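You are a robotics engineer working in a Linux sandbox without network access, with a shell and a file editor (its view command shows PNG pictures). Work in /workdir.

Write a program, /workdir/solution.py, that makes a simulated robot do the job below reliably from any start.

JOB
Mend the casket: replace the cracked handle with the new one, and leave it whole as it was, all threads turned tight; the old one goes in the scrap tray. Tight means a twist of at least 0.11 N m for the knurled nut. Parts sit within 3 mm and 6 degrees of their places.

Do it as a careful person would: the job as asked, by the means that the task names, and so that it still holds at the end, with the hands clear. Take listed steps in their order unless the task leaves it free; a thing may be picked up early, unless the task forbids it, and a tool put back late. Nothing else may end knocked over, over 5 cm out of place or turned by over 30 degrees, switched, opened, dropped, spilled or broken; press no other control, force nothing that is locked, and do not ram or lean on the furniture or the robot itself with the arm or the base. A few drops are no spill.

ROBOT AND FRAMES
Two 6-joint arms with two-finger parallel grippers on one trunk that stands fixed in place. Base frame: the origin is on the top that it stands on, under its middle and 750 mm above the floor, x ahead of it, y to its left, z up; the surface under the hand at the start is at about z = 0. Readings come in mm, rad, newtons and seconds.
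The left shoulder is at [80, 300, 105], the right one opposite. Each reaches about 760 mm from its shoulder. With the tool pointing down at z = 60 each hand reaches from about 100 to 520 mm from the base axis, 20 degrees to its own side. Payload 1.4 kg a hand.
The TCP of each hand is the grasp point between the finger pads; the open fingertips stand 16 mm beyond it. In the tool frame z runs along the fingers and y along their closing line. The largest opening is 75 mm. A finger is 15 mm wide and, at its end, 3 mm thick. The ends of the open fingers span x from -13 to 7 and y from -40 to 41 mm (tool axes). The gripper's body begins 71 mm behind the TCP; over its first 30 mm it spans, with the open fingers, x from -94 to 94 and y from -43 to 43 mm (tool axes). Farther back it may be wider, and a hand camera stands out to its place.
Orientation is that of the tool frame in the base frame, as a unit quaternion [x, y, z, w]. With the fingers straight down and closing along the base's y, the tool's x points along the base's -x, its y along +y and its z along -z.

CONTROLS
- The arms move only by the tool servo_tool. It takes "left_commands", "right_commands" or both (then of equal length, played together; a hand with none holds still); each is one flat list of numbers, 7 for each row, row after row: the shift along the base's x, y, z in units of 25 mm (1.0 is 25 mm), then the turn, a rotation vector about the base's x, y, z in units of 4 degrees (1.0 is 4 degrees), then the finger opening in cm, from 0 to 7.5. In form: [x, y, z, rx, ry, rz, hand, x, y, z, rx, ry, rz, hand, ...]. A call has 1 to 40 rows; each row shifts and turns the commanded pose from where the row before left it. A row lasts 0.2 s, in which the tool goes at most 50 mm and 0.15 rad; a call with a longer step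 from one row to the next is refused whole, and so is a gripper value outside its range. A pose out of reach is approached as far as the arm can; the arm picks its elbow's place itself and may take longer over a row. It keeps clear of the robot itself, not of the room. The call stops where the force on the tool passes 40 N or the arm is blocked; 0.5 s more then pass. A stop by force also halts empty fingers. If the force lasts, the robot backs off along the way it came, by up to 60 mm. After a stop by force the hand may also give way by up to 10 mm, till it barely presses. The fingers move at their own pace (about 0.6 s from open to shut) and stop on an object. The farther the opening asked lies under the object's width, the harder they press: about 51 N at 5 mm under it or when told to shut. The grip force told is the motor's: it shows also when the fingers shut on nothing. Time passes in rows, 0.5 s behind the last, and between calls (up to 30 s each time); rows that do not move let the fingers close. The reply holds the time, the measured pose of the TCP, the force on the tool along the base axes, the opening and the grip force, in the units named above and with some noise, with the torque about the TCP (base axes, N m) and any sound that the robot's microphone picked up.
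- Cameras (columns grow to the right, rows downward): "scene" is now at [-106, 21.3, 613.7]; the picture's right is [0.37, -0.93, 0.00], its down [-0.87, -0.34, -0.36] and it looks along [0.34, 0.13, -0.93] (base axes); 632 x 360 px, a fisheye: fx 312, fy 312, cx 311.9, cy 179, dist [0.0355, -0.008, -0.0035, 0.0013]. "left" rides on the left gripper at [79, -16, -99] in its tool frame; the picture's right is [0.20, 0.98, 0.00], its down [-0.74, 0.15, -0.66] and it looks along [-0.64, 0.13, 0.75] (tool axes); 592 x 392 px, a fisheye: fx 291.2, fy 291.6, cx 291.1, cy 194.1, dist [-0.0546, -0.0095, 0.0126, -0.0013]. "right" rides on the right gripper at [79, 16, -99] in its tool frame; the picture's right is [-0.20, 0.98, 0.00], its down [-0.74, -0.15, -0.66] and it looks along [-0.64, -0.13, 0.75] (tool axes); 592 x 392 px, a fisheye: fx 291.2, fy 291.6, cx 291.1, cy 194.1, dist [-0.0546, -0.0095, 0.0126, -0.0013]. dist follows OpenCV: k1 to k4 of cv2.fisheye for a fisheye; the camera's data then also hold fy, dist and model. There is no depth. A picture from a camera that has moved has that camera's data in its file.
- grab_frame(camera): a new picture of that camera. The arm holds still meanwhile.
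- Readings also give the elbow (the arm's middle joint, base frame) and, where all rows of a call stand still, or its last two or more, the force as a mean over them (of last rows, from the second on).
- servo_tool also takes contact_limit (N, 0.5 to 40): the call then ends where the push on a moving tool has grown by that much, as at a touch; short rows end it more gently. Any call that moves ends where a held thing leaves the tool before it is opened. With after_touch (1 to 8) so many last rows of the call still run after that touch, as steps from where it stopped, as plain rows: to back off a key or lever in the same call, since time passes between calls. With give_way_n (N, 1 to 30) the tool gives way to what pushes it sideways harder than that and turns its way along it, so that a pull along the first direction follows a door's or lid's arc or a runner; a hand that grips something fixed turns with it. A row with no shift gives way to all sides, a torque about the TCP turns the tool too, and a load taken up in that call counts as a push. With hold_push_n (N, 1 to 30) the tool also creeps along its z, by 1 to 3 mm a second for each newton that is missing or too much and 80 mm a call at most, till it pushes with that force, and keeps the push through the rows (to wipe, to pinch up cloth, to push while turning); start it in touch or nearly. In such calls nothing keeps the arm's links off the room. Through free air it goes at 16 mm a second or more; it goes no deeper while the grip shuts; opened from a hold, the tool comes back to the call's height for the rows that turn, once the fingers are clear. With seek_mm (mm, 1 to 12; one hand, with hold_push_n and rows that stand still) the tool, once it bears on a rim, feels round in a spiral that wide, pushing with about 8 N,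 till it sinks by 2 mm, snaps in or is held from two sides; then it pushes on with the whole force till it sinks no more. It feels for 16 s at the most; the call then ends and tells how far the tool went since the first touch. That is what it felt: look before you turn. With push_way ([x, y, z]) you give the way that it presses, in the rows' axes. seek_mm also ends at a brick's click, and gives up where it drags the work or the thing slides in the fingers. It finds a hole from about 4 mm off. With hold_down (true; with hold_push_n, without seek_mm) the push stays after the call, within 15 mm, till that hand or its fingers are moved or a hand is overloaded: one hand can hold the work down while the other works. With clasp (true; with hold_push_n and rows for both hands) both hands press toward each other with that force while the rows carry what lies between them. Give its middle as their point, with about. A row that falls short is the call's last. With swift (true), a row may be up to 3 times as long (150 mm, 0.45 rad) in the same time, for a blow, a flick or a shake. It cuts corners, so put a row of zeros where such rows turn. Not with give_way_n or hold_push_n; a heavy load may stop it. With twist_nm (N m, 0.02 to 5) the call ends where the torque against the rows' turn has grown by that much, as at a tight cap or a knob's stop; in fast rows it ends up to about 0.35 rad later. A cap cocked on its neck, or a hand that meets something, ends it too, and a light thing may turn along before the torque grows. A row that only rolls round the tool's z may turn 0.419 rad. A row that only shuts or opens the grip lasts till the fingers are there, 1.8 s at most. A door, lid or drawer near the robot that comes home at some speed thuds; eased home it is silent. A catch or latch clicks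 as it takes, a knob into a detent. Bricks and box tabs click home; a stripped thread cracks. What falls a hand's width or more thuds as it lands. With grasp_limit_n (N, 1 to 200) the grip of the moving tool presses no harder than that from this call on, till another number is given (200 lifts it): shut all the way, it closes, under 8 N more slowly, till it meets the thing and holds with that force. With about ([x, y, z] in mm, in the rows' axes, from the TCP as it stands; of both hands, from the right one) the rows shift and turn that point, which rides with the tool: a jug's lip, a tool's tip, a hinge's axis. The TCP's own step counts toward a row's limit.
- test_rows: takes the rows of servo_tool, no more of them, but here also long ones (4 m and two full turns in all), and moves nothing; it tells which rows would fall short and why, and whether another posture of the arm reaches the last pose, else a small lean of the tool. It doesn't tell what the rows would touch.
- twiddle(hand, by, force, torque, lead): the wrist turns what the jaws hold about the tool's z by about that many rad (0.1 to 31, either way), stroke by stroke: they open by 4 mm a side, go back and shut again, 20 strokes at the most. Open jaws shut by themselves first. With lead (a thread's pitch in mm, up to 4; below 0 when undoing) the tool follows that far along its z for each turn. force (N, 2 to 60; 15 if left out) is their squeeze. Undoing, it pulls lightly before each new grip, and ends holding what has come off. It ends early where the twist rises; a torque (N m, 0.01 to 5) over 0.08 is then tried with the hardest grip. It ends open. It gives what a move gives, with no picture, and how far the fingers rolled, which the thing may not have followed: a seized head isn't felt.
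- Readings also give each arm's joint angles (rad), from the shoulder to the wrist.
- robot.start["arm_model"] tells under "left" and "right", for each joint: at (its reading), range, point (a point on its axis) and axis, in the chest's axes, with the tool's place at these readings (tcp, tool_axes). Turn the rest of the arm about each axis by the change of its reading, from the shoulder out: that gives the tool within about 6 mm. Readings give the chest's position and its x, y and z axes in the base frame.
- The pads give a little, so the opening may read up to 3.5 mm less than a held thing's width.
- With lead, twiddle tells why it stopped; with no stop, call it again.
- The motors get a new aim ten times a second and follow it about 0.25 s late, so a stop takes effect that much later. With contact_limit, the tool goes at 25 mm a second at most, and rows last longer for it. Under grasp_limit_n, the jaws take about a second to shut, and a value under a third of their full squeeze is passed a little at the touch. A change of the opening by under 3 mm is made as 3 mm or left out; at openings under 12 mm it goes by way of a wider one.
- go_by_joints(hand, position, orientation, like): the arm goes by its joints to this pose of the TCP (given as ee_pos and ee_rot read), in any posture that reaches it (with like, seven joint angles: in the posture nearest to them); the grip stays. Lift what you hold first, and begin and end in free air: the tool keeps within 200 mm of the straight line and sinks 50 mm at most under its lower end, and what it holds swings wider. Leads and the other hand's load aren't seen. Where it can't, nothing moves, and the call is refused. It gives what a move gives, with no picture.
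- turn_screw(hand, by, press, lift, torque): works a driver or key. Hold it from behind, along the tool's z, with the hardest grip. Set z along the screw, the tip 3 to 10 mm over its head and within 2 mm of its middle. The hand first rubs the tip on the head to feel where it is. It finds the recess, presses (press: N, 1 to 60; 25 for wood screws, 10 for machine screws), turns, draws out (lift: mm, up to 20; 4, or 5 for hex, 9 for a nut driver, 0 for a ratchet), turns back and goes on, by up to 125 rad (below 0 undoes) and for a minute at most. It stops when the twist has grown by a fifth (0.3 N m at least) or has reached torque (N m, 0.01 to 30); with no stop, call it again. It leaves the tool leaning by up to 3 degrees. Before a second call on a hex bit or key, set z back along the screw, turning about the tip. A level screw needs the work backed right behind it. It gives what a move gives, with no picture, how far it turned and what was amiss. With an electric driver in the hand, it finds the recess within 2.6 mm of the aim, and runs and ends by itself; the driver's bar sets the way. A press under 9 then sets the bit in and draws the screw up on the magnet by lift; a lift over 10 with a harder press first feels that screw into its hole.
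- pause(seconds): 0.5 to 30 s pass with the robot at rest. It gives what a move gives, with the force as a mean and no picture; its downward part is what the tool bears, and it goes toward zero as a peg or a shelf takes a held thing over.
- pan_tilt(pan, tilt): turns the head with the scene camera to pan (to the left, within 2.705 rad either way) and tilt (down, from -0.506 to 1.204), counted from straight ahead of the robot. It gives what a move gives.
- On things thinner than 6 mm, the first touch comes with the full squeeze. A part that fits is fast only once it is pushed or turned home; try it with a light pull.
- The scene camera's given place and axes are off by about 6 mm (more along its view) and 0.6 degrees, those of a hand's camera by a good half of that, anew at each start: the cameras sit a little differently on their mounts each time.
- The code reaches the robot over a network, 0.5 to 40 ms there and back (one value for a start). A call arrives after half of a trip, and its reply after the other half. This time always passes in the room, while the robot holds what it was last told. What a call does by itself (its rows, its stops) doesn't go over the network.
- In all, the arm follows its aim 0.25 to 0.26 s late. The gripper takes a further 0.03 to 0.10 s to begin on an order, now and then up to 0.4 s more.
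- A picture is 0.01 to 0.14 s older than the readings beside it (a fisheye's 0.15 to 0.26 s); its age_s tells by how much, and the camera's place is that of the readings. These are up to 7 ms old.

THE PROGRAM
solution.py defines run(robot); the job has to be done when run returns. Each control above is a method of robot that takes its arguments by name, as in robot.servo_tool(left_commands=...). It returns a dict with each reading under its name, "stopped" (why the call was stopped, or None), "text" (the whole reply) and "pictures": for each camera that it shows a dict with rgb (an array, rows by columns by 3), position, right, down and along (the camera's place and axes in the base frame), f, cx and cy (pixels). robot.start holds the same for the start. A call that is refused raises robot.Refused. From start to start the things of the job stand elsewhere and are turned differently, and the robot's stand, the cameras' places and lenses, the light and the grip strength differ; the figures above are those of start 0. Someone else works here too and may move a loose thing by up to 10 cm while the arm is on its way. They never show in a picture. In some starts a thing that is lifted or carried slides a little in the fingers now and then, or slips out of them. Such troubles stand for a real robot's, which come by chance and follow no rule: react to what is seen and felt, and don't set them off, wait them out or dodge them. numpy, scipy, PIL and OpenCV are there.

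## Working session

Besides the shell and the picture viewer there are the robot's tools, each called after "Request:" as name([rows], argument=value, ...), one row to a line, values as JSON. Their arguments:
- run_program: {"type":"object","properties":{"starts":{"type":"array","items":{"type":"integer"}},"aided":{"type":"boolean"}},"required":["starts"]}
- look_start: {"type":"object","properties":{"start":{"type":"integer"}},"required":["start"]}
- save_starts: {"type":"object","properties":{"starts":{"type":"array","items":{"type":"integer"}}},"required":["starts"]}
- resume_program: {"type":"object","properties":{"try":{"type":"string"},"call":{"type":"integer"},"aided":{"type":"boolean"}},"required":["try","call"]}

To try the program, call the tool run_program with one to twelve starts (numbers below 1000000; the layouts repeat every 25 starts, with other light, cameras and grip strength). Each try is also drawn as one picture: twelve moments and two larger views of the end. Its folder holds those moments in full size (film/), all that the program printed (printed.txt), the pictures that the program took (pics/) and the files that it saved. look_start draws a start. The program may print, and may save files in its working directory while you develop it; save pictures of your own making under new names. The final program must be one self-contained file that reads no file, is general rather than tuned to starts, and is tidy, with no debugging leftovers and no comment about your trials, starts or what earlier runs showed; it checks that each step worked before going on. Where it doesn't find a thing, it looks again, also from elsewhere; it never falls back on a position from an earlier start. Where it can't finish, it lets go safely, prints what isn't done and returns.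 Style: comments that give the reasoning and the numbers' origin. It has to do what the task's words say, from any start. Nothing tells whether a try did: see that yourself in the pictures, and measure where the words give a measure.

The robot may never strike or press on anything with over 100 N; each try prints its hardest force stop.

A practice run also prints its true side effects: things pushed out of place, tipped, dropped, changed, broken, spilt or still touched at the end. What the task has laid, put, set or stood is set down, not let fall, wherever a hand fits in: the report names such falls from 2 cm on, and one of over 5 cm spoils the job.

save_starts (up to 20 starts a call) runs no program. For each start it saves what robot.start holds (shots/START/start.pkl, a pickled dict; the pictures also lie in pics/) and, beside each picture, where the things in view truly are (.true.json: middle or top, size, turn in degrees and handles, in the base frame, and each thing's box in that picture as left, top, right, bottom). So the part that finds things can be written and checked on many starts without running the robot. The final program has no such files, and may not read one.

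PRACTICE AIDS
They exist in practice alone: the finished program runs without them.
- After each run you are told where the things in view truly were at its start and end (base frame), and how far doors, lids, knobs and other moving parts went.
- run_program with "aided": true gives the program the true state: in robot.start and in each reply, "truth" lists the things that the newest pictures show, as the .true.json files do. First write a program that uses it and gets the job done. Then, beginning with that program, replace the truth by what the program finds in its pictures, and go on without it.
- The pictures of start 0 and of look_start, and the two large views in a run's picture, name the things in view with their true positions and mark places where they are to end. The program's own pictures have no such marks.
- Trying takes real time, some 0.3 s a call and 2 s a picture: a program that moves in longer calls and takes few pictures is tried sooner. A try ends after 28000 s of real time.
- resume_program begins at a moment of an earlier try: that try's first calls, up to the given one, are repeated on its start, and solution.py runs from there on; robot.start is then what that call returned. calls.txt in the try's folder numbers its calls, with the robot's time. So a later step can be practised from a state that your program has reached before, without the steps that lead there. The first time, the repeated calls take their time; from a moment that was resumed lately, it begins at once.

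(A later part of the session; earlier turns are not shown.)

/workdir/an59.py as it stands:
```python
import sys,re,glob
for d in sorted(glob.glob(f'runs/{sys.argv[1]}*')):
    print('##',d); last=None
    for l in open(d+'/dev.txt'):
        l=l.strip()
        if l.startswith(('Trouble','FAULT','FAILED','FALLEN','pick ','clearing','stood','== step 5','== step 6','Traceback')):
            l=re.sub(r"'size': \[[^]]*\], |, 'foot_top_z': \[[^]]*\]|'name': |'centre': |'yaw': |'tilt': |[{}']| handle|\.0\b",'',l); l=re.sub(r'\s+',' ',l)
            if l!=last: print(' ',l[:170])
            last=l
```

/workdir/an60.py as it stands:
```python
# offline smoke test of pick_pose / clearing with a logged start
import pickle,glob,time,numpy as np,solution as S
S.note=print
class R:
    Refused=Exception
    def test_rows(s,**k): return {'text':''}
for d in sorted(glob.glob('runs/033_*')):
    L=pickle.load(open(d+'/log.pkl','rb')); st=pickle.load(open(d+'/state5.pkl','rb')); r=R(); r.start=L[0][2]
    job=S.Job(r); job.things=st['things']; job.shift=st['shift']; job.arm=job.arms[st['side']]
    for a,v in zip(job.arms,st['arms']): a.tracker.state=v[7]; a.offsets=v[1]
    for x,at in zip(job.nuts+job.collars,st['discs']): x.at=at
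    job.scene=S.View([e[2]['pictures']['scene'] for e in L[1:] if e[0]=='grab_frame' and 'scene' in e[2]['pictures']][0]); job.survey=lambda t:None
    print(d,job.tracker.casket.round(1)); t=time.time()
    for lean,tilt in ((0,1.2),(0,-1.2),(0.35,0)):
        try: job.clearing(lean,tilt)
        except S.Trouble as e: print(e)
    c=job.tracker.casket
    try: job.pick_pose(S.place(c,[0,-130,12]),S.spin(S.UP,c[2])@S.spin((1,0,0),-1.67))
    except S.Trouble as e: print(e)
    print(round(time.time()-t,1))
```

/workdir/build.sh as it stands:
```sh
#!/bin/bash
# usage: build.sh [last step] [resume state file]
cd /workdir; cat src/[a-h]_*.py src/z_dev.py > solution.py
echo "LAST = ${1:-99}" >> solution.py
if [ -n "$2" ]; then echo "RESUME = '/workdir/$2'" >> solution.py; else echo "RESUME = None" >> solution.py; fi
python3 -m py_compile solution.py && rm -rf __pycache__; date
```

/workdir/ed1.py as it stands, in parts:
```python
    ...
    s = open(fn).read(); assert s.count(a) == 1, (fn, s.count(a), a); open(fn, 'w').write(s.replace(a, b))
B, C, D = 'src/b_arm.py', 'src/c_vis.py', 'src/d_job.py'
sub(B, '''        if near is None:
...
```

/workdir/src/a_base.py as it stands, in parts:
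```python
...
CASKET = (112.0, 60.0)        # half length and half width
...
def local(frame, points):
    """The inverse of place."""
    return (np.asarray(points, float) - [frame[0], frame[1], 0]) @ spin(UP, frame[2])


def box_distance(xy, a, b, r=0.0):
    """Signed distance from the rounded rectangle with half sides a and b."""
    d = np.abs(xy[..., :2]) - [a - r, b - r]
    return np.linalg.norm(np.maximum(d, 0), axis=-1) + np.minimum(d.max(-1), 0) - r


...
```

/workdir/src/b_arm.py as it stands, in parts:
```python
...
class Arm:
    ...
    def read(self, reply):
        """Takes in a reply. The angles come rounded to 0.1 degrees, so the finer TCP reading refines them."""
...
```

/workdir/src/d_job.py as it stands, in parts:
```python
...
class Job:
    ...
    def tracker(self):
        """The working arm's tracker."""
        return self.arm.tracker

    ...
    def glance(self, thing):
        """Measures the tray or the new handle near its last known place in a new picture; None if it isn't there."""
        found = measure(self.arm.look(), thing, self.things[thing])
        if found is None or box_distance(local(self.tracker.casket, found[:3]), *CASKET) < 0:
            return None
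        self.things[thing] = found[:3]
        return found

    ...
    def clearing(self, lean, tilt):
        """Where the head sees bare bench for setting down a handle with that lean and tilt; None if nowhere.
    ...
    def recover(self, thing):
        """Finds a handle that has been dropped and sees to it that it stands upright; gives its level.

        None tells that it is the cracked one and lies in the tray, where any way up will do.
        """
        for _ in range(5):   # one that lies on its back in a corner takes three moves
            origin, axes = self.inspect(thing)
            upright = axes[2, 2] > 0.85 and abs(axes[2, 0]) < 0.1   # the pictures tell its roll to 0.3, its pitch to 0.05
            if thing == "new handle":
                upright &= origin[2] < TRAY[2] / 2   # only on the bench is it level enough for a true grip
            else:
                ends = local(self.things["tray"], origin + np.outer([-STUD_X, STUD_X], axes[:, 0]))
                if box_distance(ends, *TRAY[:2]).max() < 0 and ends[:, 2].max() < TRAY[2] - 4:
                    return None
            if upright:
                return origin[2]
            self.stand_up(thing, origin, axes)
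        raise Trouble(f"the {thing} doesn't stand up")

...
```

```bash
cd /workdir; python3 - <<'E'
s=open('src/d_job.py').read()
s=s.replace('''        if found is None or box_distance(local(self.tracker.casket, found[:3]), *CASKET) < 0:
''','''        if found is None or box_distance(local(self.tracker.casket, found[:3]), *CASKET) < 0:   # then it is on the lid
''')
s=s.replace('''            upright = axes[2, 2] > 0.85 and abs(axes[2, 0]) < 0.1   # the pictures tell its roll to 0.3, its pitch to 0.05
''','''            upright = axes[2, 2] > 0.85 and abs(axes[2, 0]) < 0.1   # its roll is known to 0.3, its pitch to 0.05
''')
open('src/d_job.py','w').write(s)
s=open('an60.py').read()
s=s.replace("((0,1.2),(0,-1.2),(0.35,0))","((0,1.2),(0,-1.2),(0.35,0),(0,0),(-.3,.3))").replace("try: job.clearing(lean,tilt)","try: job.clearing(lean,tilt) or print('NONE',lean,tilt)").replace("S.note=print","S.note=print; np.set_printoptions(precision=2,suppress=True)")
open('an60.py','w').write(s)
E
cp old/h_fault2.py src/; ./build.sh 6; rm src/h_fault2.py; python3 an60.py | head -80
```

```text
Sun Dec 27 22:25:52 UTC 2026
runs/033_start201 [384.8 109.7  -1.2]
clearing 0.001 [240.57  72.94  28.    -1.5    0.     1.2 ]
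clearing 0.001 [137.87  20.67  28.    -0.9    0.    -1.2 ]Traceback (most recent call last):
  File "/workdir/an60.py", line 15, in <module>
    try: job.clearing(lean,tilt) or print('NONE',lean,tilt)
         ~~~~~~~~~~~~^^^^^^^^^^^
  File "/workdir/solution.py", line 1704, in clearing
    under[:, 1] *= np.copysign(1, -tilt)
numpy._core._exceptions._UFuncOutputCastingError: Cannot cast ufunc 'multiply' output from dtype('float64') to dtype('int64') with casting rule 'same_kind'
```

```bash
cd /workdir; sed -i 's/under\[:, 1\] \*= np.copysign(1, -tilt)/under[:, 1] *= -1 if tilt > 0 else 1/' src/d_job.py; cp old/h_fault2.py src/; ./build.sh 6; rm src/h_fault2.py; python3 an60.py | cut -c1-70 | paste - - - - - - - - | sed 's/clearing//g; s/  */ /g' | cut -c1-330
```

```text
runs/033_start201 [384.8 109.7 -1.2]	 0.001 [240.57 72.94 28. -1.5 0. 1.2 ]	 0.001 [137.87 20.67 28. -0.9 0. -1.2 ]	 0.001 [109.59 14.32 28. -1.8 0.35 0. ]	 0.001 [191.84 41.65 28. -2.9 0. 0. ]	 0.001 [191.84 41.65 28. -2.9 -0.3 0.3 ]	pick 1.5 [282.15 89.65 7.35 -1.08 0.15 0. ]	7.6
runs/033_start203 [158. 35.1 1.1]	 0.04 [480.25 169.97 28. -2.1 0. 1.2 ]	 0.039 [480.25 169.97 28. 1.1 0. -1.2 ]	 0.008 [367.05 132.2 28. -0.5 0.35 0. ]	 0.032 [402.92 230.47 28. -2. 0. 0. ]	 0.011 [451.59 178.84 28. -2.1 -0.3 0.3 ]	pick 1.5 [243.01 -35.14 7.65 -1.67 0. 0. ]	7.4
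runs/033_start204 [334.7 135.4 -1.1]	 0.009 [216.59 55.97 28. -1.4 0. 1.2 ]	 0.012 [109.19 14.22 28. -1. 0. -1.2 ]	 0.001 [137.47 20.57 28. -1.9 0.35 0. ]	 0.007 [98.99 73.35 28. -1.2 0. 0. ]	 0.002 [175.85 1.75 28. -2.2 -0.3 0.3 ]	pick 1.5 [234.06 106.87 7.35 -0.99 0.15 0. ]	7.6
runs/033_start205 [275.1 135.6 1.4]	 0.025 [ 177.9 -123.97 28. -2.1 0. 1.2 ]	 0.035 [ 134.99 -133.6 28. -0.6 0. -1.2 ]	 0.001 [109.49 14.22 28. -1.8 0.35 0. ]	 0.004 [104.39 43.78 28. -1.6 0. 0. ]	 0.011 [ 129.89 -104.03 28. -2.6 -0.3 0.3 ]	pick 1.5 [376.67 92.66 7.65 -1.38 0. 0. ]	7.7
runs/033_start207 [329.9 119.7 -1.5]	 0.007 [216.49 55.97 28. -1.4 0. 1.2 ]	 0.031 [ 134.59 -133.6 28. -0.4 0. -1.2 ]	 0.001 [109.09 14.22 28. -1.8 0.35 0. ]	 0.001 [109.09 14.22 28. -1.8 0. 0. ]	 0.001 [164.88 29.71 28. -2. -0.3 0.3 ]	pick 1.5 [225.4 124.94 7.35 -1.32 0.15 0. ]	8.0
runs/033_start210 [285.4 149.9 1.5]	 0.014 [ 219.44 -110.1 28. -2. 0. 1.2 ]	 0.021 [ 134.79 -133.6 28. -0.4 0. -1.2 ]	 0.001 [109.29 14.22 28. -1.6 0.35 0. ]	 0.004 [104.19 43.78 28. -1.2 0. 0. ]	 0.008 [197.7 -54.17 28. -3. -0.3 0.3 ]	pick 1.5 [389.47 113.47 7.65 -1.31 0. 0. ]	7.7
runs/033_start215 [377.2 129.8 1.1]	 0.005 [221.52 96.34 28. -1.5 0. 1.2 ]	 0.018 [143.24 85.63 28. -0.4 0. -1.2 ]	 0.001 [109.19 14.22 28. -1.8 0.35 0. ]	 0.001 [109.19 14.22 28. -1.8 0. 0. ]	 0.004 [221.52 96.34 28. -2.1 -0.3 0.3 ]	pick 1.5 [458.66 55.52 7.65 -1.72 0. 0. ]	8.2
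runs/033_start217 [217.6 89.6 -1.3]	 0.096 [451.69 178.74 28. -1.3 0. 1.2 ]	NONE 0 -1.2	 0.001 [109.29 14.12 28. -1.4 0.35 0. ]	 0.001 [109.29 14.12 28. -1.4 0. 0. ]	 0.009 [432.43 224.41 28. -1.8 -0.3 0.3 ]	pick 1.5 [114.06 74.74 7.35 -1.13 0.15 0. ]	8.7
runs/033_start222 [322.2 122.3 1.4]	 0.025 [200.38 81.42 28. -1.6 0. 1.2 ]	 0.049 [ 93.89 103.11 28. -0.4 0. -1.2 ]	 0.001 [109.19 14.42 28. -1.6 0.35 0. ]	 0.001 [109.19 14.42 28. -1.6 0. 0. ]	 0.004 [177.83 68.49 28. -1.9 -0.3 0.3 ]	pick 1.5 [423.88 79.64 7.65 -1.37 0. 0. ]	8.5
runs/033_start232 [330.4 119.3 -1.5]	 0.006 [216.69 55.97 28. -1.4 0. 1.2 ]	 0.031 [ 134.79 -133.6 28. -0.4 0. -1.2 ]	 0.001 [109.29 14.22 28. -1.8 0.35 0. ]	 0.001 [109.29 14.22 28. -1.8 0. 0. ]	 0.002 [165.08 29.71 28. -2. -0.3 0.3 ]	pick 1.5 [225.91 124.44 7.35 -1.32 0.15 0. ]	7.6
runs/033_start242 [217.3 90. -1.3]	 0.079 [480.25 169.97 28. -1.5 0. 1.2 ]	NONE 0 -1.2	 0.001 [109.19 14.22 28. -1.2 0.35 0. ]	 0.001 [109.19 14.22 28. -1.2 0. 0. ]	 0.008 [432.33 224.51 28. -2. -0.3 0.3 ]	pick 1.5 [113.75 75.41 7.35 -1.13 0.15 0. ]	8.1
runs/033_start257 [329.2 118.9 -1.5]	 0.004 [216.69 55.97 28. -1.4 0. 1.2 ]	 0.03 [ 134.79 -133.6 28. -0.4 0. -1.2 ]	 0.001 [109.29 14.22 28. -1.8 0.35 0. ]	 0.001 [109.29 14.22 28. -1.8 0. 0. ]	 0.001 [165.08 29.71 28. -2. -0.3 0.3 ]	pick 1.5 [224.76 124.21 7.35 -1.32 0.15 0. ]	8.2
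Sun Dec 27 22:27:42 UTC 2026
```

Request:
run_program(starts=[400,401,402,404,407,409,412,416,417,419], aided=true)

```text
start 400: the program ran to its end; ended at 981 s after 665 calls; force stops 0; side effects: none; picture: runs/037_start400/film.png
truly, at the start (base frame, mm): green casket middle [201.0, 122.0, 42.0], turned -92.0 degrees; new handle middle [387.0, 112.0, 18.0], turned 56.0 degrees; knurled nut middle [205.0, 202.0, 81.0], turned -92.0 degrees; knurled nut middle [199.0, 42.0, 81.0], turned -92.0 degrees; cracked handle middle [202.0, 122.0, 79.0], turned -92.0 degrees; scrap tray top [245.0, 367.0, 4.0], turned -90.0 degrees; red box bag middle [395.0, -380.0, 56.0], turned -90.0 degrees; corner guard middle [352.0, -188.0, 21.0], turned 180.0 degrees; leather rosette middle [417.0, -155.0, 27.0], turned -90.0 degrees; corner guard middle [292.0, -188.0, 21.0], turned 180.0 degrees; peg board middle [357.0, -155.0, 15.0], turned -90.0 degrees; scrap tray middle [245.0, 367.0, 13.0], turned -90.0 degrees; corner guard middle [352.0, -122.0, 21.0], turned 90.0 degrees; corner guard middle [292.0, -122.0, 21.0], turned 90.0 degrees; beeswax stick middle [370.0, 520.0, 28.0], turned -82.0 degrees; leaflet middle [639.0, -380.0, 133.0], turned -90.0 degrees
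truly, at the end (base frame, mm): green casket middle [201.0, 122.0, 42.0], turned -92.0 degrees; new handle middle [202.0, 122.0, 80.0], turned 88.0 degrees; handle collar middle [248.0, 171.0, 66.0], turned -88.0 degrees; handle collar middle [239.0, 71.0, 66.0], turned -94.0 degrees; knurled nut middle [166.0, 175.0, 69.0], turned -96.0 degrees; knurled nut middle [162.0, 74.0, 69.0], turned -104.0 degrees; cracked handle middle [249.0, 366.0, 22.0], turned -180.0 degrees; scrap tray top [245.0, 367.0, 4.0], turned -90.0 degrees; red box bag middle [395.0, -380.0, 56.0], turned -90.0 degrees; scrap tray middle [245.0, 367.0, 13.0], turned -90.0 degrees; corner guard middle [292.0, -188.0, 21.0], turned 180.0 degrees; corner guard middle [352.0, -188.0, 21.0], turned 180.0 degrees; corner guard middle [292.0, -122.0, 21.0], turned 90.0 degrees; peg board middle [357.0, -155.0, 15.0], turned -90.0 degrees; corner guard middle [352.0, -122.0, 21.0], turned 90.0 degrees; leather rosette middle [417.0, -155.0, 27.0], turned -90.0 degrees
FAULT old edge [128. -25. 122.] [-1.59  0.26  0.35]
Trouble: thrown
FAULT new lid [ -0. -14. 122.] [ 0.82  0.12 -0.72]
Trouble: thrown
FAULT new lid [  4. -10. 122.] [-0.87  0.35  0.89]
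Trouble: thrown
== step 6 done at call 665
real 646 cpu 72 calls 666

start 401: the program ran to its end; ended at 1023 s after 739 calls; force stops 0; side effects: none; picture: runs/037_start401/film.png
truly, at the start (base frame, mm): green casket middle [379.0, 109.0, 42.0], turned -70.0 degrees; new handle middle [386.0, -76.0, 18.0], turned -173.0 degrees; handle collar middle [352.0, 184.0, 71.0], turned -70.0 degrees; handle collar middle [408.0, 34.0, 71.0], turned -70.0 degrees; knurled nut middle [352.0, 184.0, 81.0], turned -70.0 degrees; knurled nut middle [408.0, 34.0, 81.0], turned -70.0 degrees; cracked handle middle [380.0, 109.0, 79.0], turned -70.0 degrees; scrap tray top [245.0, 317.0, 4.0], turned -90.0 degrees; corner guard middle [352.0, -238.0, 21.0], turned 180.0 degrees; leather rosette middle [417.0, -205.0, 27.0], turned -90.0 degrees; peg board middle [357.0, -205.0, 15.0], turned -90.0 degrees; corner guard middle [292.0, -238.0, 21.0], turned 180.0 degrees; red box bag middle [395.0, -430.0, 56.0], turned -90.0 degrees; corner guard middle [352.0, -172.0, 21.0], turned 90.0 degrees; scrap tray middle [245.0, 317.0, 13.0], turned -90.0 degrees; corner guard middle [292.0, -172.0, 21.0], turned 90.0 degrees
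truly, at the end (base frame, mm): green casket middle [378.0, 108.0, 42.0], turned -70.0 degrees; new handle middle [379.0, 109.0, 80.0], turned -71.0 degrees; handle collar middle [326.0, 143.0, 66.0], turned -70.0 degrees; handle collar middle [360.0, 48.0, 66.0], turned -71.0 degrees; knurled nut middle [398.0, 171.0, 69.0], turned -84.0 degrees; knurled nut middle [433.0, 74.0, 69.0], turned -75.0 degrees; cracked handle middle [242.0, 317.0, 22.0], turned 1.0 degrees; scrap tray top [245.0, 317.0, 4.0], turned -90.0 degrees; red box bag middle [395.0, -430.0, 56.0], turned -90.0 degrees; corner guard middle [292.0, -238.0, 21.0], turned 180.0 degrees; corner guard middle [352.0, -238.0, 21.0], turned 180.0 degrees; scrap tray middle [245.0, 317.0, 13.0], turned -90.0 degrees; leaflet middle [629.0, 157.0, 133.0], turned -89.0 degrees; peg board middle [357.0, -205.0, 15.0], turned -90.0 degrees; corner guard middle [292.0, -172.0, 21.0], turned 90.0 degrees; leather rosette middle [417.0, -205.0, 27.0], turned -90.0 degrees
FAULT old edge [-118.  -25.  122.] [-0.87  0.16  0.28]
Trouble: thrown
FAULT new lid [ 23.  -7. 122.] [ 0.03 -0.15 -0.64]
Trouble: thrown
Trouble: the new handle has slid in the fingers
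FAULT new edge [  2. -73. 122.] [ 0.48  0.19 -0.38]
Trouble: thrown
== step 6 done at call 739
real 682 cpu 80 calls 740

start 402: the program ran to its end; ended at 1020 s after 713 calls; force stops 0; side effects: none; picture: runs/037_start402/film.png
truly, at the start (base frame, mm): green casket middle [312.0, 130.0, 42.0], turned -62.0 degrees; new handle middle [289.0, -91.0, 18.0], turned 166.0 degrees; handle collar middle [277.0, 201.0, 71.0], turned -62.0 degrees; handle collar middle [351.0, 60.0, 71.0], turned -62.0 degrees; knurled nut middle [277.0, 201.0, 81.0], turned -62.0 degrees; knurled nut middle [351.0, 60.0, 81.0], turned -62.0 degrees; cracked handle middle [314.0, 131.0, 79.0], turned -62.0 degrees; scrap tray top [245.0, 317.0, 4.0], turned -90.0 degrees; corner guard middle [352.0, -238.0, 21.0], turned 180.0 degrees; leather rosette middle [417.0, -205.0, 27.0], turned -90.0 degrees; peg board middle [357.0, -205.0, 15.0], turned -90.0 degrees; corner guard middle [292.0, -238.0, 21.0], turned 180.0 degrees; red box bag middle [395.0, -430.0, 56.0], turned -90.0 degrees; corner guard middle [352.0, -172.0, 21.0], turned 90.0 degrees; scrap tray middle [245.0, 317.0, 13.0], turned -90.0 degrees; corner guard middle [292.0, -172.0, 21.0], turned 90.0 degrees
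truly, at the end (base frame, mm): green casket middle [312.0, 131.0, 42.0], turned -62.0 degrees; new handle middle [313.0, 132.0, 80.0], turned 118.0 degrees; handle collar middle [254.0, 157.0, 66.0], turned -60.0 degrees; handle collar middle [303.0, 71.0, 66.0], turned -61.0 degrees; knurled nut middle [323.0, 194.0, 69.0], turned -75.0 degrees; knurled nut middle [370.0, 106.0, 69.0], turned -74.0 degrees; cracked handle middle [236.0, 316.0, 22.0], turned -180.0 degrees; scrap tray top [245.0, 317.0, 4.0], turned -90.0 degrees; red box bag middle [395.0, -430.0, 56.0], turned -90.0 degrees; scrap tray middle [245.0, 317.0, 13.0], turned -90.0 degrees; corner guard middle [292.0, -238.0, 21.0], turned 180.0 degrees; corner guard middle [352.0, -238.0, 21.0], turned 180.0 degrees; leaflet middle [558.0, 98.0, 133.0], turned -86.0 degrees; peg board middle [357.0, -205.0, 15.0], turned -90.0 degrees; corner guard middle [292.0, -172.0, 21.0], turned 90.0 degrees; leather rosette middle [417.0, -205.0, 27.0], turned -90.0 degrees
FAULT old edge [-103.   12.  122.] [-1.62 -0.04  0.22]
Trouble: thrown
Trouble: the left arm was stopped: out of reach
FAULT new bench [ 161. -107.  122.] [-0.44  0.22 -0.86]
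Trouble: thrown
FAULT new bench [  75. -103.  122.] [-0.95  0.17 -0.58]
Trouble: thrown
== step 6 done at call 712
real 662 cpu 75 calls 713

start 404: the program ran to its end; ended at 1038 s after 748 calls; force stops 0; side effects: none; picture: runs/037_start404/film.png
truly, at the start (base frame, mm): green casket middle [328.0, 132.0, 42.0], turned -65.0 degrees; new handle middle [299.0, -71.0, 18.0], turned 13.0 degrees; handle collar middle [296.0, 205.0, 71.0], turned -65.0 degrees; handle collar middle [363.0, 60.0, 71.0], turned -65.0 degrees; knurled nut middle [296.0, 205.0, 81.0], turned -65.0 degrees; knurled nut middle [363.0, 60.0, 81.0], turned -65.0 degrees; cracked handle middle [329.0, 132.0, 79.0], turned -65.0 degrees; scrap tray top [245.0, 317.0, 4.0], turned -90.0 degrees; corner guard middle [352.0, -238.0, 21.0], turned 180.0 degrees; leather rosette middle [417.0, -205.0, 27.0], turned -90.0 degrees; peg board middle [357.0, -205.0, 15.0], turned -90.0 degrees; corner guard middle [292.0, -238.0, 21.0], turned 180.0 degrees; red box bag middle [395.0, -430.0, 56.0], turned -90.0 degrees; corner guard middle [352.0, -172.0, 21.0], turned 90.0 degrees; scrap tray middle [245.0, 317.0, 13.0], turned -90.0 degrees; corner guard middle [292.0, -172.0, 21.0], turned 90.0 degrees
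truly, at the end (base frame, mm): green casket middle [334.0, 137.0, 42.0], turned -62.0 degrees; new handle middle [335.0, 138.0, 80.0], turned -63.0 degrees; handle collar middle [278.0, 165.0, 66.0], turned -63.0 degrees; handle collar middle [325.0, 76.0, 66.0], turned -62.0 degrees; knurled nut middle [347.0, 199.0, 69.0], turned -87.0 degrees; knurled nut middle [389.0, 112.0, 69.0], turned -74.0 degrees; cracked handle middle [236.0, 326.0, 22.0], turned 168.0 degrees; scrap tray top [245.0, 319.0, 4.0], turned -91.0 degrees; red box bag middle [395.0, -430.0, 56.0], turned -90.0 degrees; scrap tray middle [245.0, 319.0, 13.0], turned -91.0 degrees; corner guard middle [292.0, -238.0, 21.0], turned 180.0 degrees; corner guard middle [352.0, -238.0, 21.0], turned 180.0 degrees; leaflet middle [608.0, 130.0, 133.0], turned -95.0 degrees; peg board middle [357.0, -205.0, 15.0], turned -90.0 degrees; corner guard middle [292.0, -172.0, 21.0], turned 90.0 degrees; leather rosette middle [417.0, -205.0, 27.0], turned -90.0 degrees
FAULT old tray [-207.   27.  122.] [-1.67  0.3   0.56]
Trouble: thrown
FAULT new lid [  8.  -6. 122.] [ 0.29 -0.04 -0.58]
Trouble: thrown
FAULT new edge [ -5. -55. 122.] [-1.54  0.07  0.19]
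Trouble: thrown
== step 6 done at call 748
real 704 cpu 85 calls 749

start 407: the program ran to its end; ended at 976 s after 1071 calls; force stops 0; side effects: none; picture: runs/037_start407/film.png
truly, at the start (base frame, mm): green casket middle [332.0, 116.0, 42.0], turned -84.0 degrees; new handle middle [154.0, 261.0, 18.0], turned -100.0 degrees; handle collar middle [325.0, 196.0, 71.0], turned -84.0 degrees; knurled nut middle [325.0, 196.0, 81.0], turned -84.0 degrees; knurled nut middle [342.0, 36.0, 81.0], turned -84.0 degrees; cracked handle middle [333.0, 116.0, 79.0], turned -84.0 degrees; scrap tray top [245.0, 417.0, 4.0], turned -90.0 degrees; red box bag middle [395.0, -330.0, 56.0], turned -90.0 degrees; corner guard middle [352.0, -138.0, 21.0], turned 180.0 degrees; leaflet middle [576.0, 199.0, 133.0], turned -79.0 degrees; corner guard middle [292.0, -138.0, 21.0], turned 180.0 degrees; leather rosette middle [417.0, -105.0, 27.0], turned -90.0 degrees; scrap tray middle [245.0, 417.0, 13.0], turned -90.0 degrees; peg board middle [357.0, -105.0, 15.0], turned -90.0 degrees; leaflet middle [639.0, -330.0, 133.0], turned -90.0 degrees; corner guard middle [352.0, -72.0, 21.0], turned 90.0 degrees
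truly, at the end (base frame, mm): green casket middle [330.0, 117.0, 42.0], turned -84.0 degrees; new handle middle [332.0, 117.0, 80.0], turned -84.0 degrees; handle collar middle [289.0, 163.0, 66.0], turned -83.0 degrees; handle collar middle [299.0, 63.0, 66.0], turned -83.0 degrees; knurled nut middle [363.0, 171.0, 69.0], turned -104.0 degrees; knurled nut middle [374.0, 72.0, 69.0], turned -105.0 degrees; cracked handle middle [239.0, 419.0, 22.0], turned -179.0 degrees; red box bag middle [395.0, -330.0, 56.0], turned -90.0 degrees; corner guard middle [352.0, -72.0, 21.0], turned 90.0 degrees; corner guard middle [292.0, -72.0, 21.0], turned 90.0 degrees; leaflet middle [576.0, 199.0, 133.0], turned -79.0 degrees; peg board middle [357.0, -105.0, 15.0], turned -90.0 degrees; leather rosette middle [417.0, -105.0, 27.0], turned -90.0 degrees; corner guard middle [352.0, -138.0, 21.0], turned 180.0 degrees; corner guard middle [292.0, -138.0, 21.0], turned 180.0 degrees; scrap tray middle [245.0, 417.0, 13.0], turned -90.0 degrees
FAULT old bench [-172.   -5.  122.] [-0.39  0.24  0.79]
Trouble: thrown
FAULT new lid [  0.   0. 122.] [-1.5   0.08  0.74]
Trouble: thrown
FAULT new edge [ 29. -75. 122.] [-1.66 -0.19  0.54]
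Trouble: thrown
== step 6 done at call 1071
real 711 cpu 88 calls 1072

start 409: the program ran to its end; ended at 976 s after 679 calls; force stops 0; side effects: none; picture: runs/037_start409/film.png
truly, at the start (base frame, mm): green casket middle [357.0, 20.0, 42.0], turned -91.0 degrees; new handle middle [169.0, 99.0, 18.0], turned 137.0 degrees; handle collar middle [360.0, 100.0, 71.0], turned -91.0 degrees; handle collar middle [357.0, -60.0, 71.0], turned -91.0 degrees; knurled nut middle [360.0, 100.0, 81.0], turned -91.0 degrees; knurled nut middle [357.0, -60.0, 81.0], turned -91.0 degrees; cracked handle middle [359.0, 20.0, 79.0], turned -91.0 degrees; scrap tray top [245.0, 317.0, 4.0], turned -90.0 degrees; corner guard middle [352.0, -238.0, 21.0], turned 180.0 degrees; leather rosette middle [417.0, -205.0, 27.0], turned -90.0 degrees; red box bag middle [395.0, -430.0, 56.0], turned -90.0 degrees; peg board middle [357.0, -205.0, 15.0], turned -90.0 degrees; corner guard middle [292.0, -238.0, 21.0], turned 180.0 degrees; corner guard middle [352.0, -172.0, 21.0], turned 90.0 degrees; scrap tray middle [245.0, 317.0, 13.0], turned -90.0 degrees; corner guard middle [292.0, -172.0, 21.0], turned 90.0 degrees
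truly, at the end (base frame, mm): green casket middle [354.0, 21.0, 42.0], turned -93.0 degrees; new handle middle [356.0, 21.0, 80.0], turned 87.0 degrees; handle collar middle [396.0, 70.0, 66.0], turned -92.0 degrees; handle collar middle [392.0, -32.0, 66.0], turned -94.0 degrees; knurled nut middle [320.0, 74.0, 69.0], turned -97.0 degrees; knurled nut middle [313.0, -26.0, 69.0], turned -105.0 degrees; cracked handle middle [231.0, 315.0, 22.0], turned -180.0 degrees; red box bag middle [395.0, -430.0, 56.0], turned -90.0 degrees; leaflet middle [572.0, 108.0, 133.0], turned -85.0 degrees; corner guard middle [292.0, -238.0, 21.0], turned 180.0 degrees; corner guard middle [352.0, -238.0, 21.0], turned 180.0 degrees; corner guard middle [352.0, -172.0, 21.0], turned 90.0 degrees; corner guard middle [292.0, -172.0, 21.0], turned 90.0 degrees; peg board middle [357.0, -205.0, 15.0], turned -90.0 degrees; leather rosette middle [417.0, -205.0, 27.0], turned -90.0 degrees; scrap tray middle [245.0, 317.0, 13.0], turned -90.0 degrees
FAULT old lid [ 39.  17. 122.] [-2.15  0.19  0.65]
Trouble: thrown
FAULT new lid [ 11.  32. 122.] [-0.5  -0.02 -0.81]
Trouble: thrown
FAULT new edge [ 27.  64. 122.] [-2.58  0.02  0.08]
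Trouble: thrown
== step 6 done at call 679
real 659 cpu 77 calls 680

start 412: the program ran to its end; ended at 1087 s after 779 calls; force stops 0; side effects: none; picture: runs/037_start412/film.png
truly, at the start (base frame, mm): green casket middle [330.0, 68.0, 42.0], turned -93.0 degrees; new handle middle [171.0, 141.0, 18.0], turned -125.0 degrees; handle collar middle [337.0, 148.0, 71.0], turned -93.0 degrees; knurled nut middle [337.0, 148.0, 81.0], turned -93.0 degrees; knurled nut middle [327.0, -12.0, 81.0], turned -93.0 degrees; cracked handle middle [332.0, 68.0, 79.0], turned -93.0 degrees; scrap tray top [245.0, 317.0, 4.0], turned -90.0 degrees; corner guard middle [352.0, -238.0, 21.0], turned 180.0 degrees; leather rosette middle [417.0, -205.0, 27.0], turned -90.0 degrees; peg board middle [357.0, -205.0, 15.0], turned -90.0 degrees; red box bag middle [395.0, -430.0, 56.0], turned -90.0 degrees; corner guard middle [292.0, -238.0, 21.0], turned 180.0 degrees; corner guard middle [352.0, -172.0, 21.0], turned 90.0 degrees; scrap tray middle [245.0, 317.0, 13.0], turned -90.0 degrees; corner guard middle [292.0, -172.0, 21.0], turned 90.0 degrees; beeswax stick middle [370.0, 470.0, 28.0], turned -82.0 degrees
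truly, at the end (base frame, mm): green casket middle [330.0, 69.0, 42.0], turned -94.0 degrees; new handle middle [332.0, 68.0, 80.0], turned -94.0 degrees; handle collar middle [373.0, 116.0, 66.0], turned -95.0 degrees; handle collar middle [367.0, 17.0, 66.0], turned -94.0 degrees; knurled nut middle [297.0, 122.0, 69.0], turned -113.0 degrees; knurled nut middle [290.0, 23.0, 69.0], turned -110.0 degrees; cracked handle middle [231.0, 324.0, 22.0], turned 1.0 degrees; scrap tray top [243.0, 326.0, 4.0], turned -89.0 degrees; red box bag middle [395.0, -430.0, 56.0], turned -90.0 degrees; corner guard middle [292.0, -238.0, 21.0], turned 180.0 degrees; corner guard middle [352.0, -238.0, 21.0], turned 180.0 degrees; leaflet middle [591.0, 13.0, 133.0], turned -87.0 degrees; peg board middle [357.0, -205.0, 15.0], turned -90.0 degrees; scrap tray middle [243.0, 326.0, 13.0], turned -89.0 degrees; corner guard middle [292.0, -172.0, 21.0], turned 90.0 degrees; corner guard middle [352.0, -172.0, 21.0], turned 90.0 degrees
FAULT old tray [254.  80. 122.] [-1.29  0.14  0.58]
Trouble: thrown
FAULT new edge [ 27.  74. 122.] [-2.17  0.13 -0.03]
Trouble: thrown
FAULT new bench [-72. 112. 122.] [-2.14  0.04  0.88]
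Trouble: thrown
== step 6 done at call 779
real 706 cpu 87 calls 780

start 416: the program ran to its end; ended at 1223 s after 858 calls; force stops 0; side effects: none; picture: runs/037_start416/film.png
truly, at the start (base frame, mm): green casket middle [372.0, 260.0, 42.0], turned -105.0 degrees; new handle middle [208.0, 19.0, 18.0], turned 19.0 degrees; handle collar middle [395.0, 336.0, 71.0], turned -105.0 degrees; handle collar middle [352.0, 182.0, 71.0], turned -105.0 degrees; knurled nut middle [395.0, 336.0, 81.0], turned -105.0 degrees; knurled nut middle [352.0, 182.0, 81.0], turned -105.0 degrees; cracked handle middle [374.0, 259.0, 79.0], turned -105.0 degrees; scrap tray top [200.0, 207.0, 4.0], turned -169.0 degrees; red box bag middle [395.0, -330.0, 56.0], turned -90.0 degrees; corner guard middle [352.0, -138.0, 21.0], turned 180.0 degrees; leaflet middle [592.0, 202.0, 133.0], turned -92.0 degrees; corner guard middle [292.0, -138.0, 21.0], turned 180.0 degrees; leather rosette middle [417.0, -105.0, 27.0], turned -90.0 degrees; peg board middle [357.0, -105.0, 15.0], turned -90.0 degrees; leaflet middle [639.0, -330.0, 133.0], turned -90.0 degrees; scrap tray middle [200.0, 207.0, 13.0], turned -169.0 degrees
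truly, at the end (base frame, mm): green casket middle [372.0, 260.0, 42.0], turned -105.0 degrees; new handle middle [374.0, 261.0, 80.0], turned -105.0 degrees; handle collar middle [423.0, 299.0, 66.0], turned -105.0 degrees; handle collar middle [398.0, 203.0, 66.0], turned -106.0 degrees; knurled nut middle [351.0, 318.0, 69.0], turned -117.0 degrees; knurled nut middle [326.0, 221.0, 69.0], turned -115.0 degrees; cracked handle middle [202.0, 213.0, 22.0], turned -80.0 degrees; scrap tray top [202.0, 206.0, 4.0], turned -169.0 degrees; red box bag middle [395.0, -330.0, 56.0], turned -90.0 degrees; scrap tray middle [202.0, 206.0, 13.0], turned -169.0 degrees; leaflet middle [592.0, 202.0, 133.0], turned -92.0 degrees; corner guard middle [292.0, -138.0, 21.0], turned 180.0 degrees; corner guard middle [352.0, -138.0, 21.0], turned 180.0 degrees; corner guard middle [352.0, -72.0, 21.0], turned 90.0 degrees; corner guard middle [292.0, -72.0, 21.0], turned 90.0 degrees; masking frame middle [355.0, -700.0, 16.0], turned 0.0 degrees
FAULT old bench [-77. 126. 122.] [-2.17  0.16  0.8 ]
Trouble: thrown
FAULT new edge [-127.   44.  122.] [ 0.64  0.04 -0.13]
Trouble: thrown
Trouble: the new handle has slid in the fingers
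FAULT new edge [-97.  50. 122.] [-2.24 -0.17  0.29]
Trouble: thrown
Trouble: the new handle doesn't stand up
== step 6 done at call 858
real 780 cpu 103 calls 859

start 417: the program ran to its end; ended at 505 s after 309 calls; force stops 0; side effects: none; picture: runs/037_start417/film.png
truly, at the start (base frame, mm): green casket middle [226.0, 90.0, 42.0], turned -73.0 degrees; new handle middle [363.0, 16.0, 18.0], turned -99.0 degrees; handle collar middle [251.0, 14.0, 71.0], turned -73.0 degrees; knurled nut middle [203.0, 166.0, 81.0], turned -73.0 degrees; knurled nut middle [251.0, 14.0, 81.0], turned -73.0 degrees; cracked handle middle [227.0, 90.0, 79.0], turned -73.0 degrees; scrap tray top [245.0, 317.0, 4.0], turned -90.0 degrees; corner guard middle [352.0, -238.0, 21.0], turned 180.0 degrees; leather rosette middle [417.0, -205.0, 27.0], turned -90.0 degrees; peg board middle [357.0, -205.0, 15.0], turned -90.0 degrees; red box bag middle [395.0, -430.0, 56.0], turned -90.0 degrees; corner guard middle [292.0, -238.0, 21.0], turned 180.0 degrees; corner guard middle [352.0, -172.0, 21.0], turned 90.0 degrees; scrap tray middle [245.0, 317.0, 13.0], turned -90.0 degrees; corner guard middle [292.0, -172.0, 21.0], turned 90.0 degrees; beeswax stick middle [370.0, 470.0, 28.0], turned -82.0 degrees
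truly, at the end (base frame, mm): green casket middle [225.0, 91.0, 42.0], turned -72.0 degrees; new handle middle [363.0, 16.0, 18.0], turned -99.0 degrees; handle collar middle [175.0, 127.0, 66.0], turned -73.0 degrees; handle collar middle [206.0, 32.0, 66.0], turned -73.0 degrees; knurled nut middle [248.0, 151.0, 69.0], turned -82.0 degrees; knurled nut middle [278.0, 58.0, 69.0], turned -92.0 degrees; cracked handle middle [253.0, 244.0, 11.0], turned 1.0 degrees; scrap tray top [245.0, 317.0, 4.0], turned -90.0 degrees; scrap tray middle [245.0, 317.0, 13.0], turned -90.0 degrees; red box bag middle [395.0, -430.0, 56.0], turned -90.0 degrees; black spindle nut middle [290.0, 460.0, 8.0], turned -90.0 degrees; corner guard middle [292.0, -238.0, 21.0], turned 180.0 degrees; brass spacer middle [215.0, 465.0, 6.0], turned -90.0 degrees; corner guard middle [352.0, -238.0, 21.0], turned 180.0 degrees; beeswax stick middle [370.0, 470.0, 28.0], turned -82.0 degrees; peg board middle [357.0, -205.0, 15.0], turned -90.0 degrees
FAULT old edge [-112.   46.  122.] [-0.91 -0.04  0.17]
Trouble: thrown
Trouble: a handle has fallen out of reach
Trouble: a handle has fallen out of reach
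Trouble: a handle has fallen out of reach
Trouble: a handle has fallen out of reach
FAILED 5 scrapping the cracked handle
FAILED 5 scrapping the cracked handle
real 363 cpu 41 calls 310

start 419: the program ran to its end; ended at 1160 s after 795 calls; force stops 0; side effects: none; picture: runs/037_start419/film.png
truly, at the start (base frame, mm): green casket middle [194.0, 108.0, 42.0], turned -78.0 degrees; new handle middle [382.0, -39.0, 18.0], turned -64.0 degrees; knurled nut middle [179.0, 187.0, 81.0], turned -78.0 degrees; knurled nut middle [212.0, 30.0, 81.0], turned -78.0 degrees; cracked handle middle [196.0, 108.0, 79.0], turned -78.0 degrees; scrap tray top [245.0, 317.0, 4.0], turned -90.0 degrees; corner guard middle [352.0, -238.0, 21.0], turned 180.0 degrees; leather rosette middle [417.0, -205.0, 27.0], turned -90.0 degrees; peg board middle [357.0, -205.0, 15.0], turned -90.0 degrees; red box bag middle [395.0, -430.0, 56.0], turned -90.0 degrees; corner guard middle [292.0, -238.0, 21.0], turned 180.0 degrees; corner guard middle [352.0, -172.0, 21.0], turned 90.0 degrees; scrap tray middle [245.0, 317.0, 13.0], turned -90.0 degrees; corner guard middle [292.0, -172.0, 21.0], turned 90.0 degrees; beeswax stick middle [370.0, 470.0, 28.0], turned -82.0 degrees; black spindle nut middle [290.0, 460.0, 8.0], turned -90.0 degrees
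truly, at the end (base frame, mm): green casket middle [194.0, 109.0, 42.0], turned -78.0 degrees; new handle middle [196.0, 110.0, 80.0], turned -78.0 degrees; handle collar middle [148.0, 150.0, 66.0], turned -78.0 degrees; handle collar middle [168.0, 54.0, 66.0], turned -78.0 degrees; knurled nut middle [223.0, 166.0, 69.0], turned -99.0 degrees; knurled nut middle [243.0, 69.0, 69.0], turned -101.0 degrees; cracked handle middle [243.0, 320.0, 22.0], turned -179.0 degrees; scrap tray top [245.0, 317.0, 4.0], turned -90.0 degrees; red box bag middle [395.0, -430.0, 56.0], turned -90.0 degrees; scrap tray middle [245.0, 317.0, 13.0], turned -90.0 degrees; corner guard middle [292.0, -238.0, 21.0], turned 180.0 degrees; corner guard middle [352.0, -238.0, 21.0], turned 180.0 degrees; peg board middle [357.0, -205.0, 15.0], turned -90.0 degrees; corner guard middle [292.0, -172.0, 21.0], turned 90.0 degrees; leather rosette middle [417.0, -205.0, 27.0], turned -90.0 degrees; corner guard middle [352.0, -172.0, 21.0], turned 90.0 degrees
FAULT old bench [-160.   80.  122.] [-1.52  0.15  0.7 ]
Trouble: thrown
Trouble: there is no room to stand a handle up
FAULT new edge [ 89.  73. 122.] [-1.63  0.13  0.44]
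Trouble: thrown
FAULT new edge [  6.  70. 122.] [ 0.5  -0.27 -0.03]
Trouble: thrown
== step 6 done at call 795
real 765 cpu 99 calls 796
```

```bash
cd /workdir; ls runs | tail -3; python3 an59.py 037 | cut -c1-170 | awk '/start(402|416|417|419)/{p=1} /start(400|401|404|407|409|412)/{p=0} p'
```

```text
037_start416
037_start417
037_start419
## runs/037_start402
  FAULT old edge [-103. 12. 122.] [-1.62 -0.04 0.22]
  Trouble: thrown
  FALLEN cracked 0.88 [264. 236. 53.] [-89. -20. 35.] [cracked, [262, 238, 59], -88, 46]
  FALLEN cracked 0.89 [265. 237. 52.] [ 91. 22. -38.] [cracked, [262, 238, 59], -88, 46]
  pick 0.8 [258.37 252.85 51.78 1.49 0. 0. ]
  clearing 0.004 [178.03 68.29 28. -1.5 0.23 0.71]
  stood [185.6 72.95 23.66 -1.5 0.14 0.79] 15
  Trouble: the left arm was stopped: out of reach
  FALLEN cracked 0.94 [172. 89. 12.] [114. 1. 2.] [cracked, [171, 91, 18], 115, 0]
  FALLEN cracked 0.94 [174. 82. 11.] [-65. 3. -1.] [cracked, [171, 91, 18], 115, 0]
  == step 5 done at call 361
  FAULT new bench [ 161. -107. 122.] [-0.44 0.22 -0.86]
  Trouble: thrown
  FALLEN new 0.71 [320. -3. 11.] [ 5. 1. 90.] [new, [319, -1, 11], -175, 96]
  FALLEN new 0.53 [320. -1. 14.] [ 6. -4. 96.] [new, [319, -1, 11], -175, 96]
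  pick 9 [290.36 -9.6 9.24 -0.22 0.3 0.4 ]
  clearing 0.013 [169.77 -95.06 28. -0.9 0.3 -1.2 ]
  stood [168.2 -99.15 25.93 -0.9 0.35 -1.32] 13
  FALLEN new 0.98 [ 181. -127. 16.] [-66. 0. -7.] [new, [182, -124, 18], 114, 0]
  FALLEN new 0.98 [ 182. -133. 13.] [-67. 2. -0.] [new, [182, -124, 18], 114, 0]
  FAULT new bench [ 75. -103. 122.] [-0.95 0.17 -0.58]
  Trouble: thrown
  FALLEN new 0.68 [177. -65. 9.] [-40. 1. -93.] [new, [177, -59, 11], 141, 96]
  FALLEN new 0.84 [176. -64. 8.] [141. -0. 107.] [new, [177, -59, 11], 141, 96]
  pick 0 [181.9 -55.76 7. -0.68 0. 0. ]
  clearing 0.011 [218.86 -11.92 28. -1.5 -0. 1.2 ]
  stood [224.71 -9.58 28.48 -1.5 -0.07 1.26] 13.9
  FALLEN new 0.94 [200. -17. 13.] [90. -0. 5.] [new, [198, -14, 18], 90, 0]
  FALLEN new 0.95 [199. -17. 16.] [-91. -2. -10.] [new, [198, -14, 18], 90, 0]
  == step 6 done at call 712
## runs/037_start416
  FAULT old bench [-77. 126. 122.] [-2.17 0.16 0.8 ]
  Trouble: thrown
  FALLEN cracked 0.94 [217. 204. 21.] [-121. -5. -2.] [cracked, [242, 204, 23], -122, 3]
  FALLEN cracked 0.96 [218. 200. 18.] [-121. -1. -8.] [cracked, [242, 204, 23], -122, 3]
  == step 5 done at call 293
  FAULT new edge [-127. 44. 122.] [ 0.64 0.04 -0.13]
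  Trouble: thrown
  FALLEN new 0.94 [299. 162. 57.] [ 73. -26. 2.] [new, [321, 164, 62], 73, 30]
  FALLEN new 0.88 [298. 161. 55.] [ 76. -28. 3.] [new, [321, 164, 62], 73, 30]
  pick 0.8 [293.97 144.8 55.14 -1.83 0. 0. ]
  clearing 0.001 [109.29 14.22 28. -1.4 0.5 0.07]
  stood [112.05 -14.56 26.31 -1.38 0.51 0.06] 17.8
  FALLEN new 1 [110. 2. 14.] [-78. -0. -4.] [new, [133, 6, 18], 103, 0]
  FALLEN new 0.98 [109. 3. 13.] [102. 0. -2.] [new, [133, 6, 18], 103, 0]
  Trouble: the new has slid in the fingers
  FAULT new edge [-97. 50. 122.] [-2.24 -0.17 0.29]
  Trouble: thrown
  FALLEN new 0.84 [302. 93. 22.] [-143. 17. 166.] [new, [324, 97, 23], 37, 157]
  FALLEN new 0.93 [298. 92. 21.] [ 40. -21. -171.] [new, [324, 97, 23], 37, 157]
  pick 0 [300.87 96.34 9.3 -2.45 0. 0. ]
  clearing 0.001 [109.29 14.22 28. -1.4 0. 0. ]
  stood [103.17 23.36 9.56 -1.4 -0.12 -0.01] 17.9
  FALLEN new 0.92 [109. 24. 16.] [ 100. 7. -170.] [new, [132, 29, 17], 101, 167]
  FALLEN new 0.9 [109. 27. 17.] [-81. -8. 173.] [new, [132, 29, 17], 101, 167]
  pick 0 [107.68 26.69 7. -1.41 0. 0. ]
  clearing 0.041 [124.59 -74.47 28. -0.2 0.15 -1.2 ]
  stood [127.15 -72.44 33.96 -0.25 0.23 -1.18] 17.8
  FALLEN new 0.88 [129. -85. 8.] [ 160. -6. -100.] [new, [153, -79, 11], 163, 96]
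  FALLEN new 0.86 [129. -84. 10.] [-20. 3. 96.] [new, [153, -79, 11], 163, 96]
  pick 0 [124. -93.74 7. -0.35 0. 0. ]
  clearing 0.041 [124.59 -74.47 28. -0.2 0.11 -1.2 ]
  stood [123.66 -72.69 48.37 -0.24 0.11 -1.23] 13.8
  FALLEN new 0.83 [143. -54. 9.] [ 178. -3. -102.] [new, [168, -48, 11], -179, 96]
  FALLEN new 0.88 [144. -54. 8.] [179. -4. -99.] [new, [168, -48, 11], -179, 96]
  pick 0 [142.53 -63.97 7. -0.02 0. 0. ]
  clearing 0.041 [124.59 -74.47 28. -0.2 0.07 -1.2 ]
  stood [121.79 -73.09 45.48 -0.24 0.07 -1.22] 13.6
  FALLEN new 0.83 [140. -56. 9.] [ -0. 3. 105.] [new, [165, -50, 11], -177, 96]
  FALLEN new 0.87 [140. -55. 9.] [ 4. -4. 97.] [new, [165, -50, 11], -177, 96]
  pick 0 [139.52 -65.68 7. 0.07 0. 0. ]
  clearing 0.041 [124.59 -74.47 28. -0.2 0.09 -1.2 ]
  stood [122.21 -72.63 43.74 -0.25 0.09 -1.22] 14.1
  Trouble: the new doesnt stand up
  == step 6 done at call 858
## runs/037_start417
  FAULT old edge [-112. 46. 122.] [-0.91 -0.04 0.17]
  Trouble: thrown
  FALLEN cracked 0.8 [244. 242. 7.] [ 1. 0. -96.] [cracked, [253, 244, 11], 1, 96]
  FALLEN cracked 0.79 [247. 244. 6.] [ -1. 3. -95.] [cracked, [253, 244, 11], 1, 96]
  Trouble: a has fallen out of reach
  FALLEN cracked 0.78 [247. 244. 5.] [179. -2. 96.] [cracked, [253, 244, 11], 1, 96]
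  FALLEN cracked 0.79 [247. 244. 6.] [179. -2. 92.] [cracked, [253, 244, 11], 1, 96]
  Trouble: a has fallen out of reach
  FALLEN cracked 0.79 [249. 242. 8.] [ -3. 2. -91.] [cracked, [253, 244, 11], 1, 96]
  FALLEN cracked 0.8 [246. 244. 6.] [ -1. 2. -101.] [cracked, [253, 244, 11], 1, 96]
  Trouble: a has fallen out of reach
  FALLEN cracked 0.8 [246. 244. 7.] [179. -2. 98.] [cracked, [253, 244, 11], 1, 96]
  FALLEN cracked 0.78 [245. 242. 7.] [-179. -1. 96.] [cracked, [253, 244, 11], 1, 96]
  Trouble: a has fallen out of reach
  FAILED 5 scrapping the cracked
## runs/037_start419
  FAULT old bench [-160. 80. 122.] [-1.52 0.15 0.7 ]
  Trouble: thrown
  FALLEN cracked 0.9 [263. 277. 25.] [-89. 7. 79.] [cracked, [255, 272, 31], -89, 71]
  FALLEN cracked 0.88 [263. 276. 22.] [ 91. -10. -78.] [cracked, [255, 272, 31], -89, 71]
  pick 1.5 [256.63 303.73 26.65 1.26 0. 0. ]
  Trouble: there is no room to stand a up
  FALLEN cracked 0.89 [264. 276. 27.] [-85. 10. 69.] [cracked, [257, 271, 31], -85, 71]
  FALLEN cracked 0.89 [265. 275. 27.] [ 95. -10. -64.] [cracked, [257, 271, 31], -85, 71]
  pick 1.5 [257.03 302.31 32.91 1.36 0. 0. ]
  clearing 0.021 [480.35 169.77 28. -1.5 -0.33 1.1 ]
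  stood [478.78 169.32 26.19 -1.51 -0.36 1.07] 13.1
  FALLEN cracked 0.93 [439. 198. 13.] [-98. 2. -1.] [cracked, [429, 193, 18], 82, 0]
  FALLEN cracked 0.98 [441. 197. 12.] [81. 0. 7.] [cracked, [429, 193, 18], 82, 0]
  == step 5 done at call 371
  FAULT new edge [ 89. 73. 122.] [-1.63 0.13 0.44]
  Trouble: thrown
  FALLEN new 0.83 [335. 20. 6.] [ 92. -1. -97.] [new, [324, 21, 11], -89, 96]
  FALLEN new 0.8 [334. 20. 9.] [ 92. -0. -96.] [new, [324, 21, 11], -89, 96]
  pick 0.8 [325.21 5.42 7. -1.4 0. 0. ]
  clearing 0.026 [465.27 128.46 28. 0.6 -0.15 -1.2 ]
  stood [462.88 126.83 22.37 0.56 -0.17 -1.23] 13.5
  FALLEN new 0.87 [449. 140. 5.] [26. 1. 89.] [new, [438, 137, 11], 27, 96]
  FALLEN new 0.82 [448. 141. 7.] [29. -4. 99.] [new, [438, 137, 11], 27, 96]
  pick 0 [452.33 131.78 7. 0.5 0. 0. ]
  clearing 0.025 [465.27 128.46 28. 0.6 0.02 -1.2 ]
  stood [456.4 125.61 24.09 0.56 -0.08 -1.22] 13.7
  FALLEN new 0.91 [450. 142. 10.] [32. 1. 5.] [new, [434, 138, 18], 32, 0]
  FALLEN new 0.91 [448. 144. 9.] [-147. 1. 6.] [new, [434, 138, 18], 32, 0]
  FAULT new edge [ 6. 70. 122.] [ 0.5 -0.27 -0.03]
  Trouble: thrown
  FALLEN new 0.88 [287. 139. 55.] [ 36. 23. -36.] [new, [279, 139, 56], 35, 57]
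  FALLEN new 0.9 [290. 140. 54.] [ 35. 22. -49.] [new, [279, 139, 56], 35, 57]
  pick 0 [287.2 147.53 58.82 0.61 0. 0. ]
  clearing 0.011 [451.69 178.64 28. -1.3 0.25 0.88]
  stood [462.61 177.32 28.93 -1.3 0.23 0.91] 15
  FALLEN new 0.94 [465. 176. 11.] [125. -3. -5.] [new, [453, 178, 18], -57, 0]
  FALLEN new 0.95 [465. 177. 10.] [124. -0. -7.] [new, [453, 178, 18], -57, 0]
  == step 6 done at call 795
```

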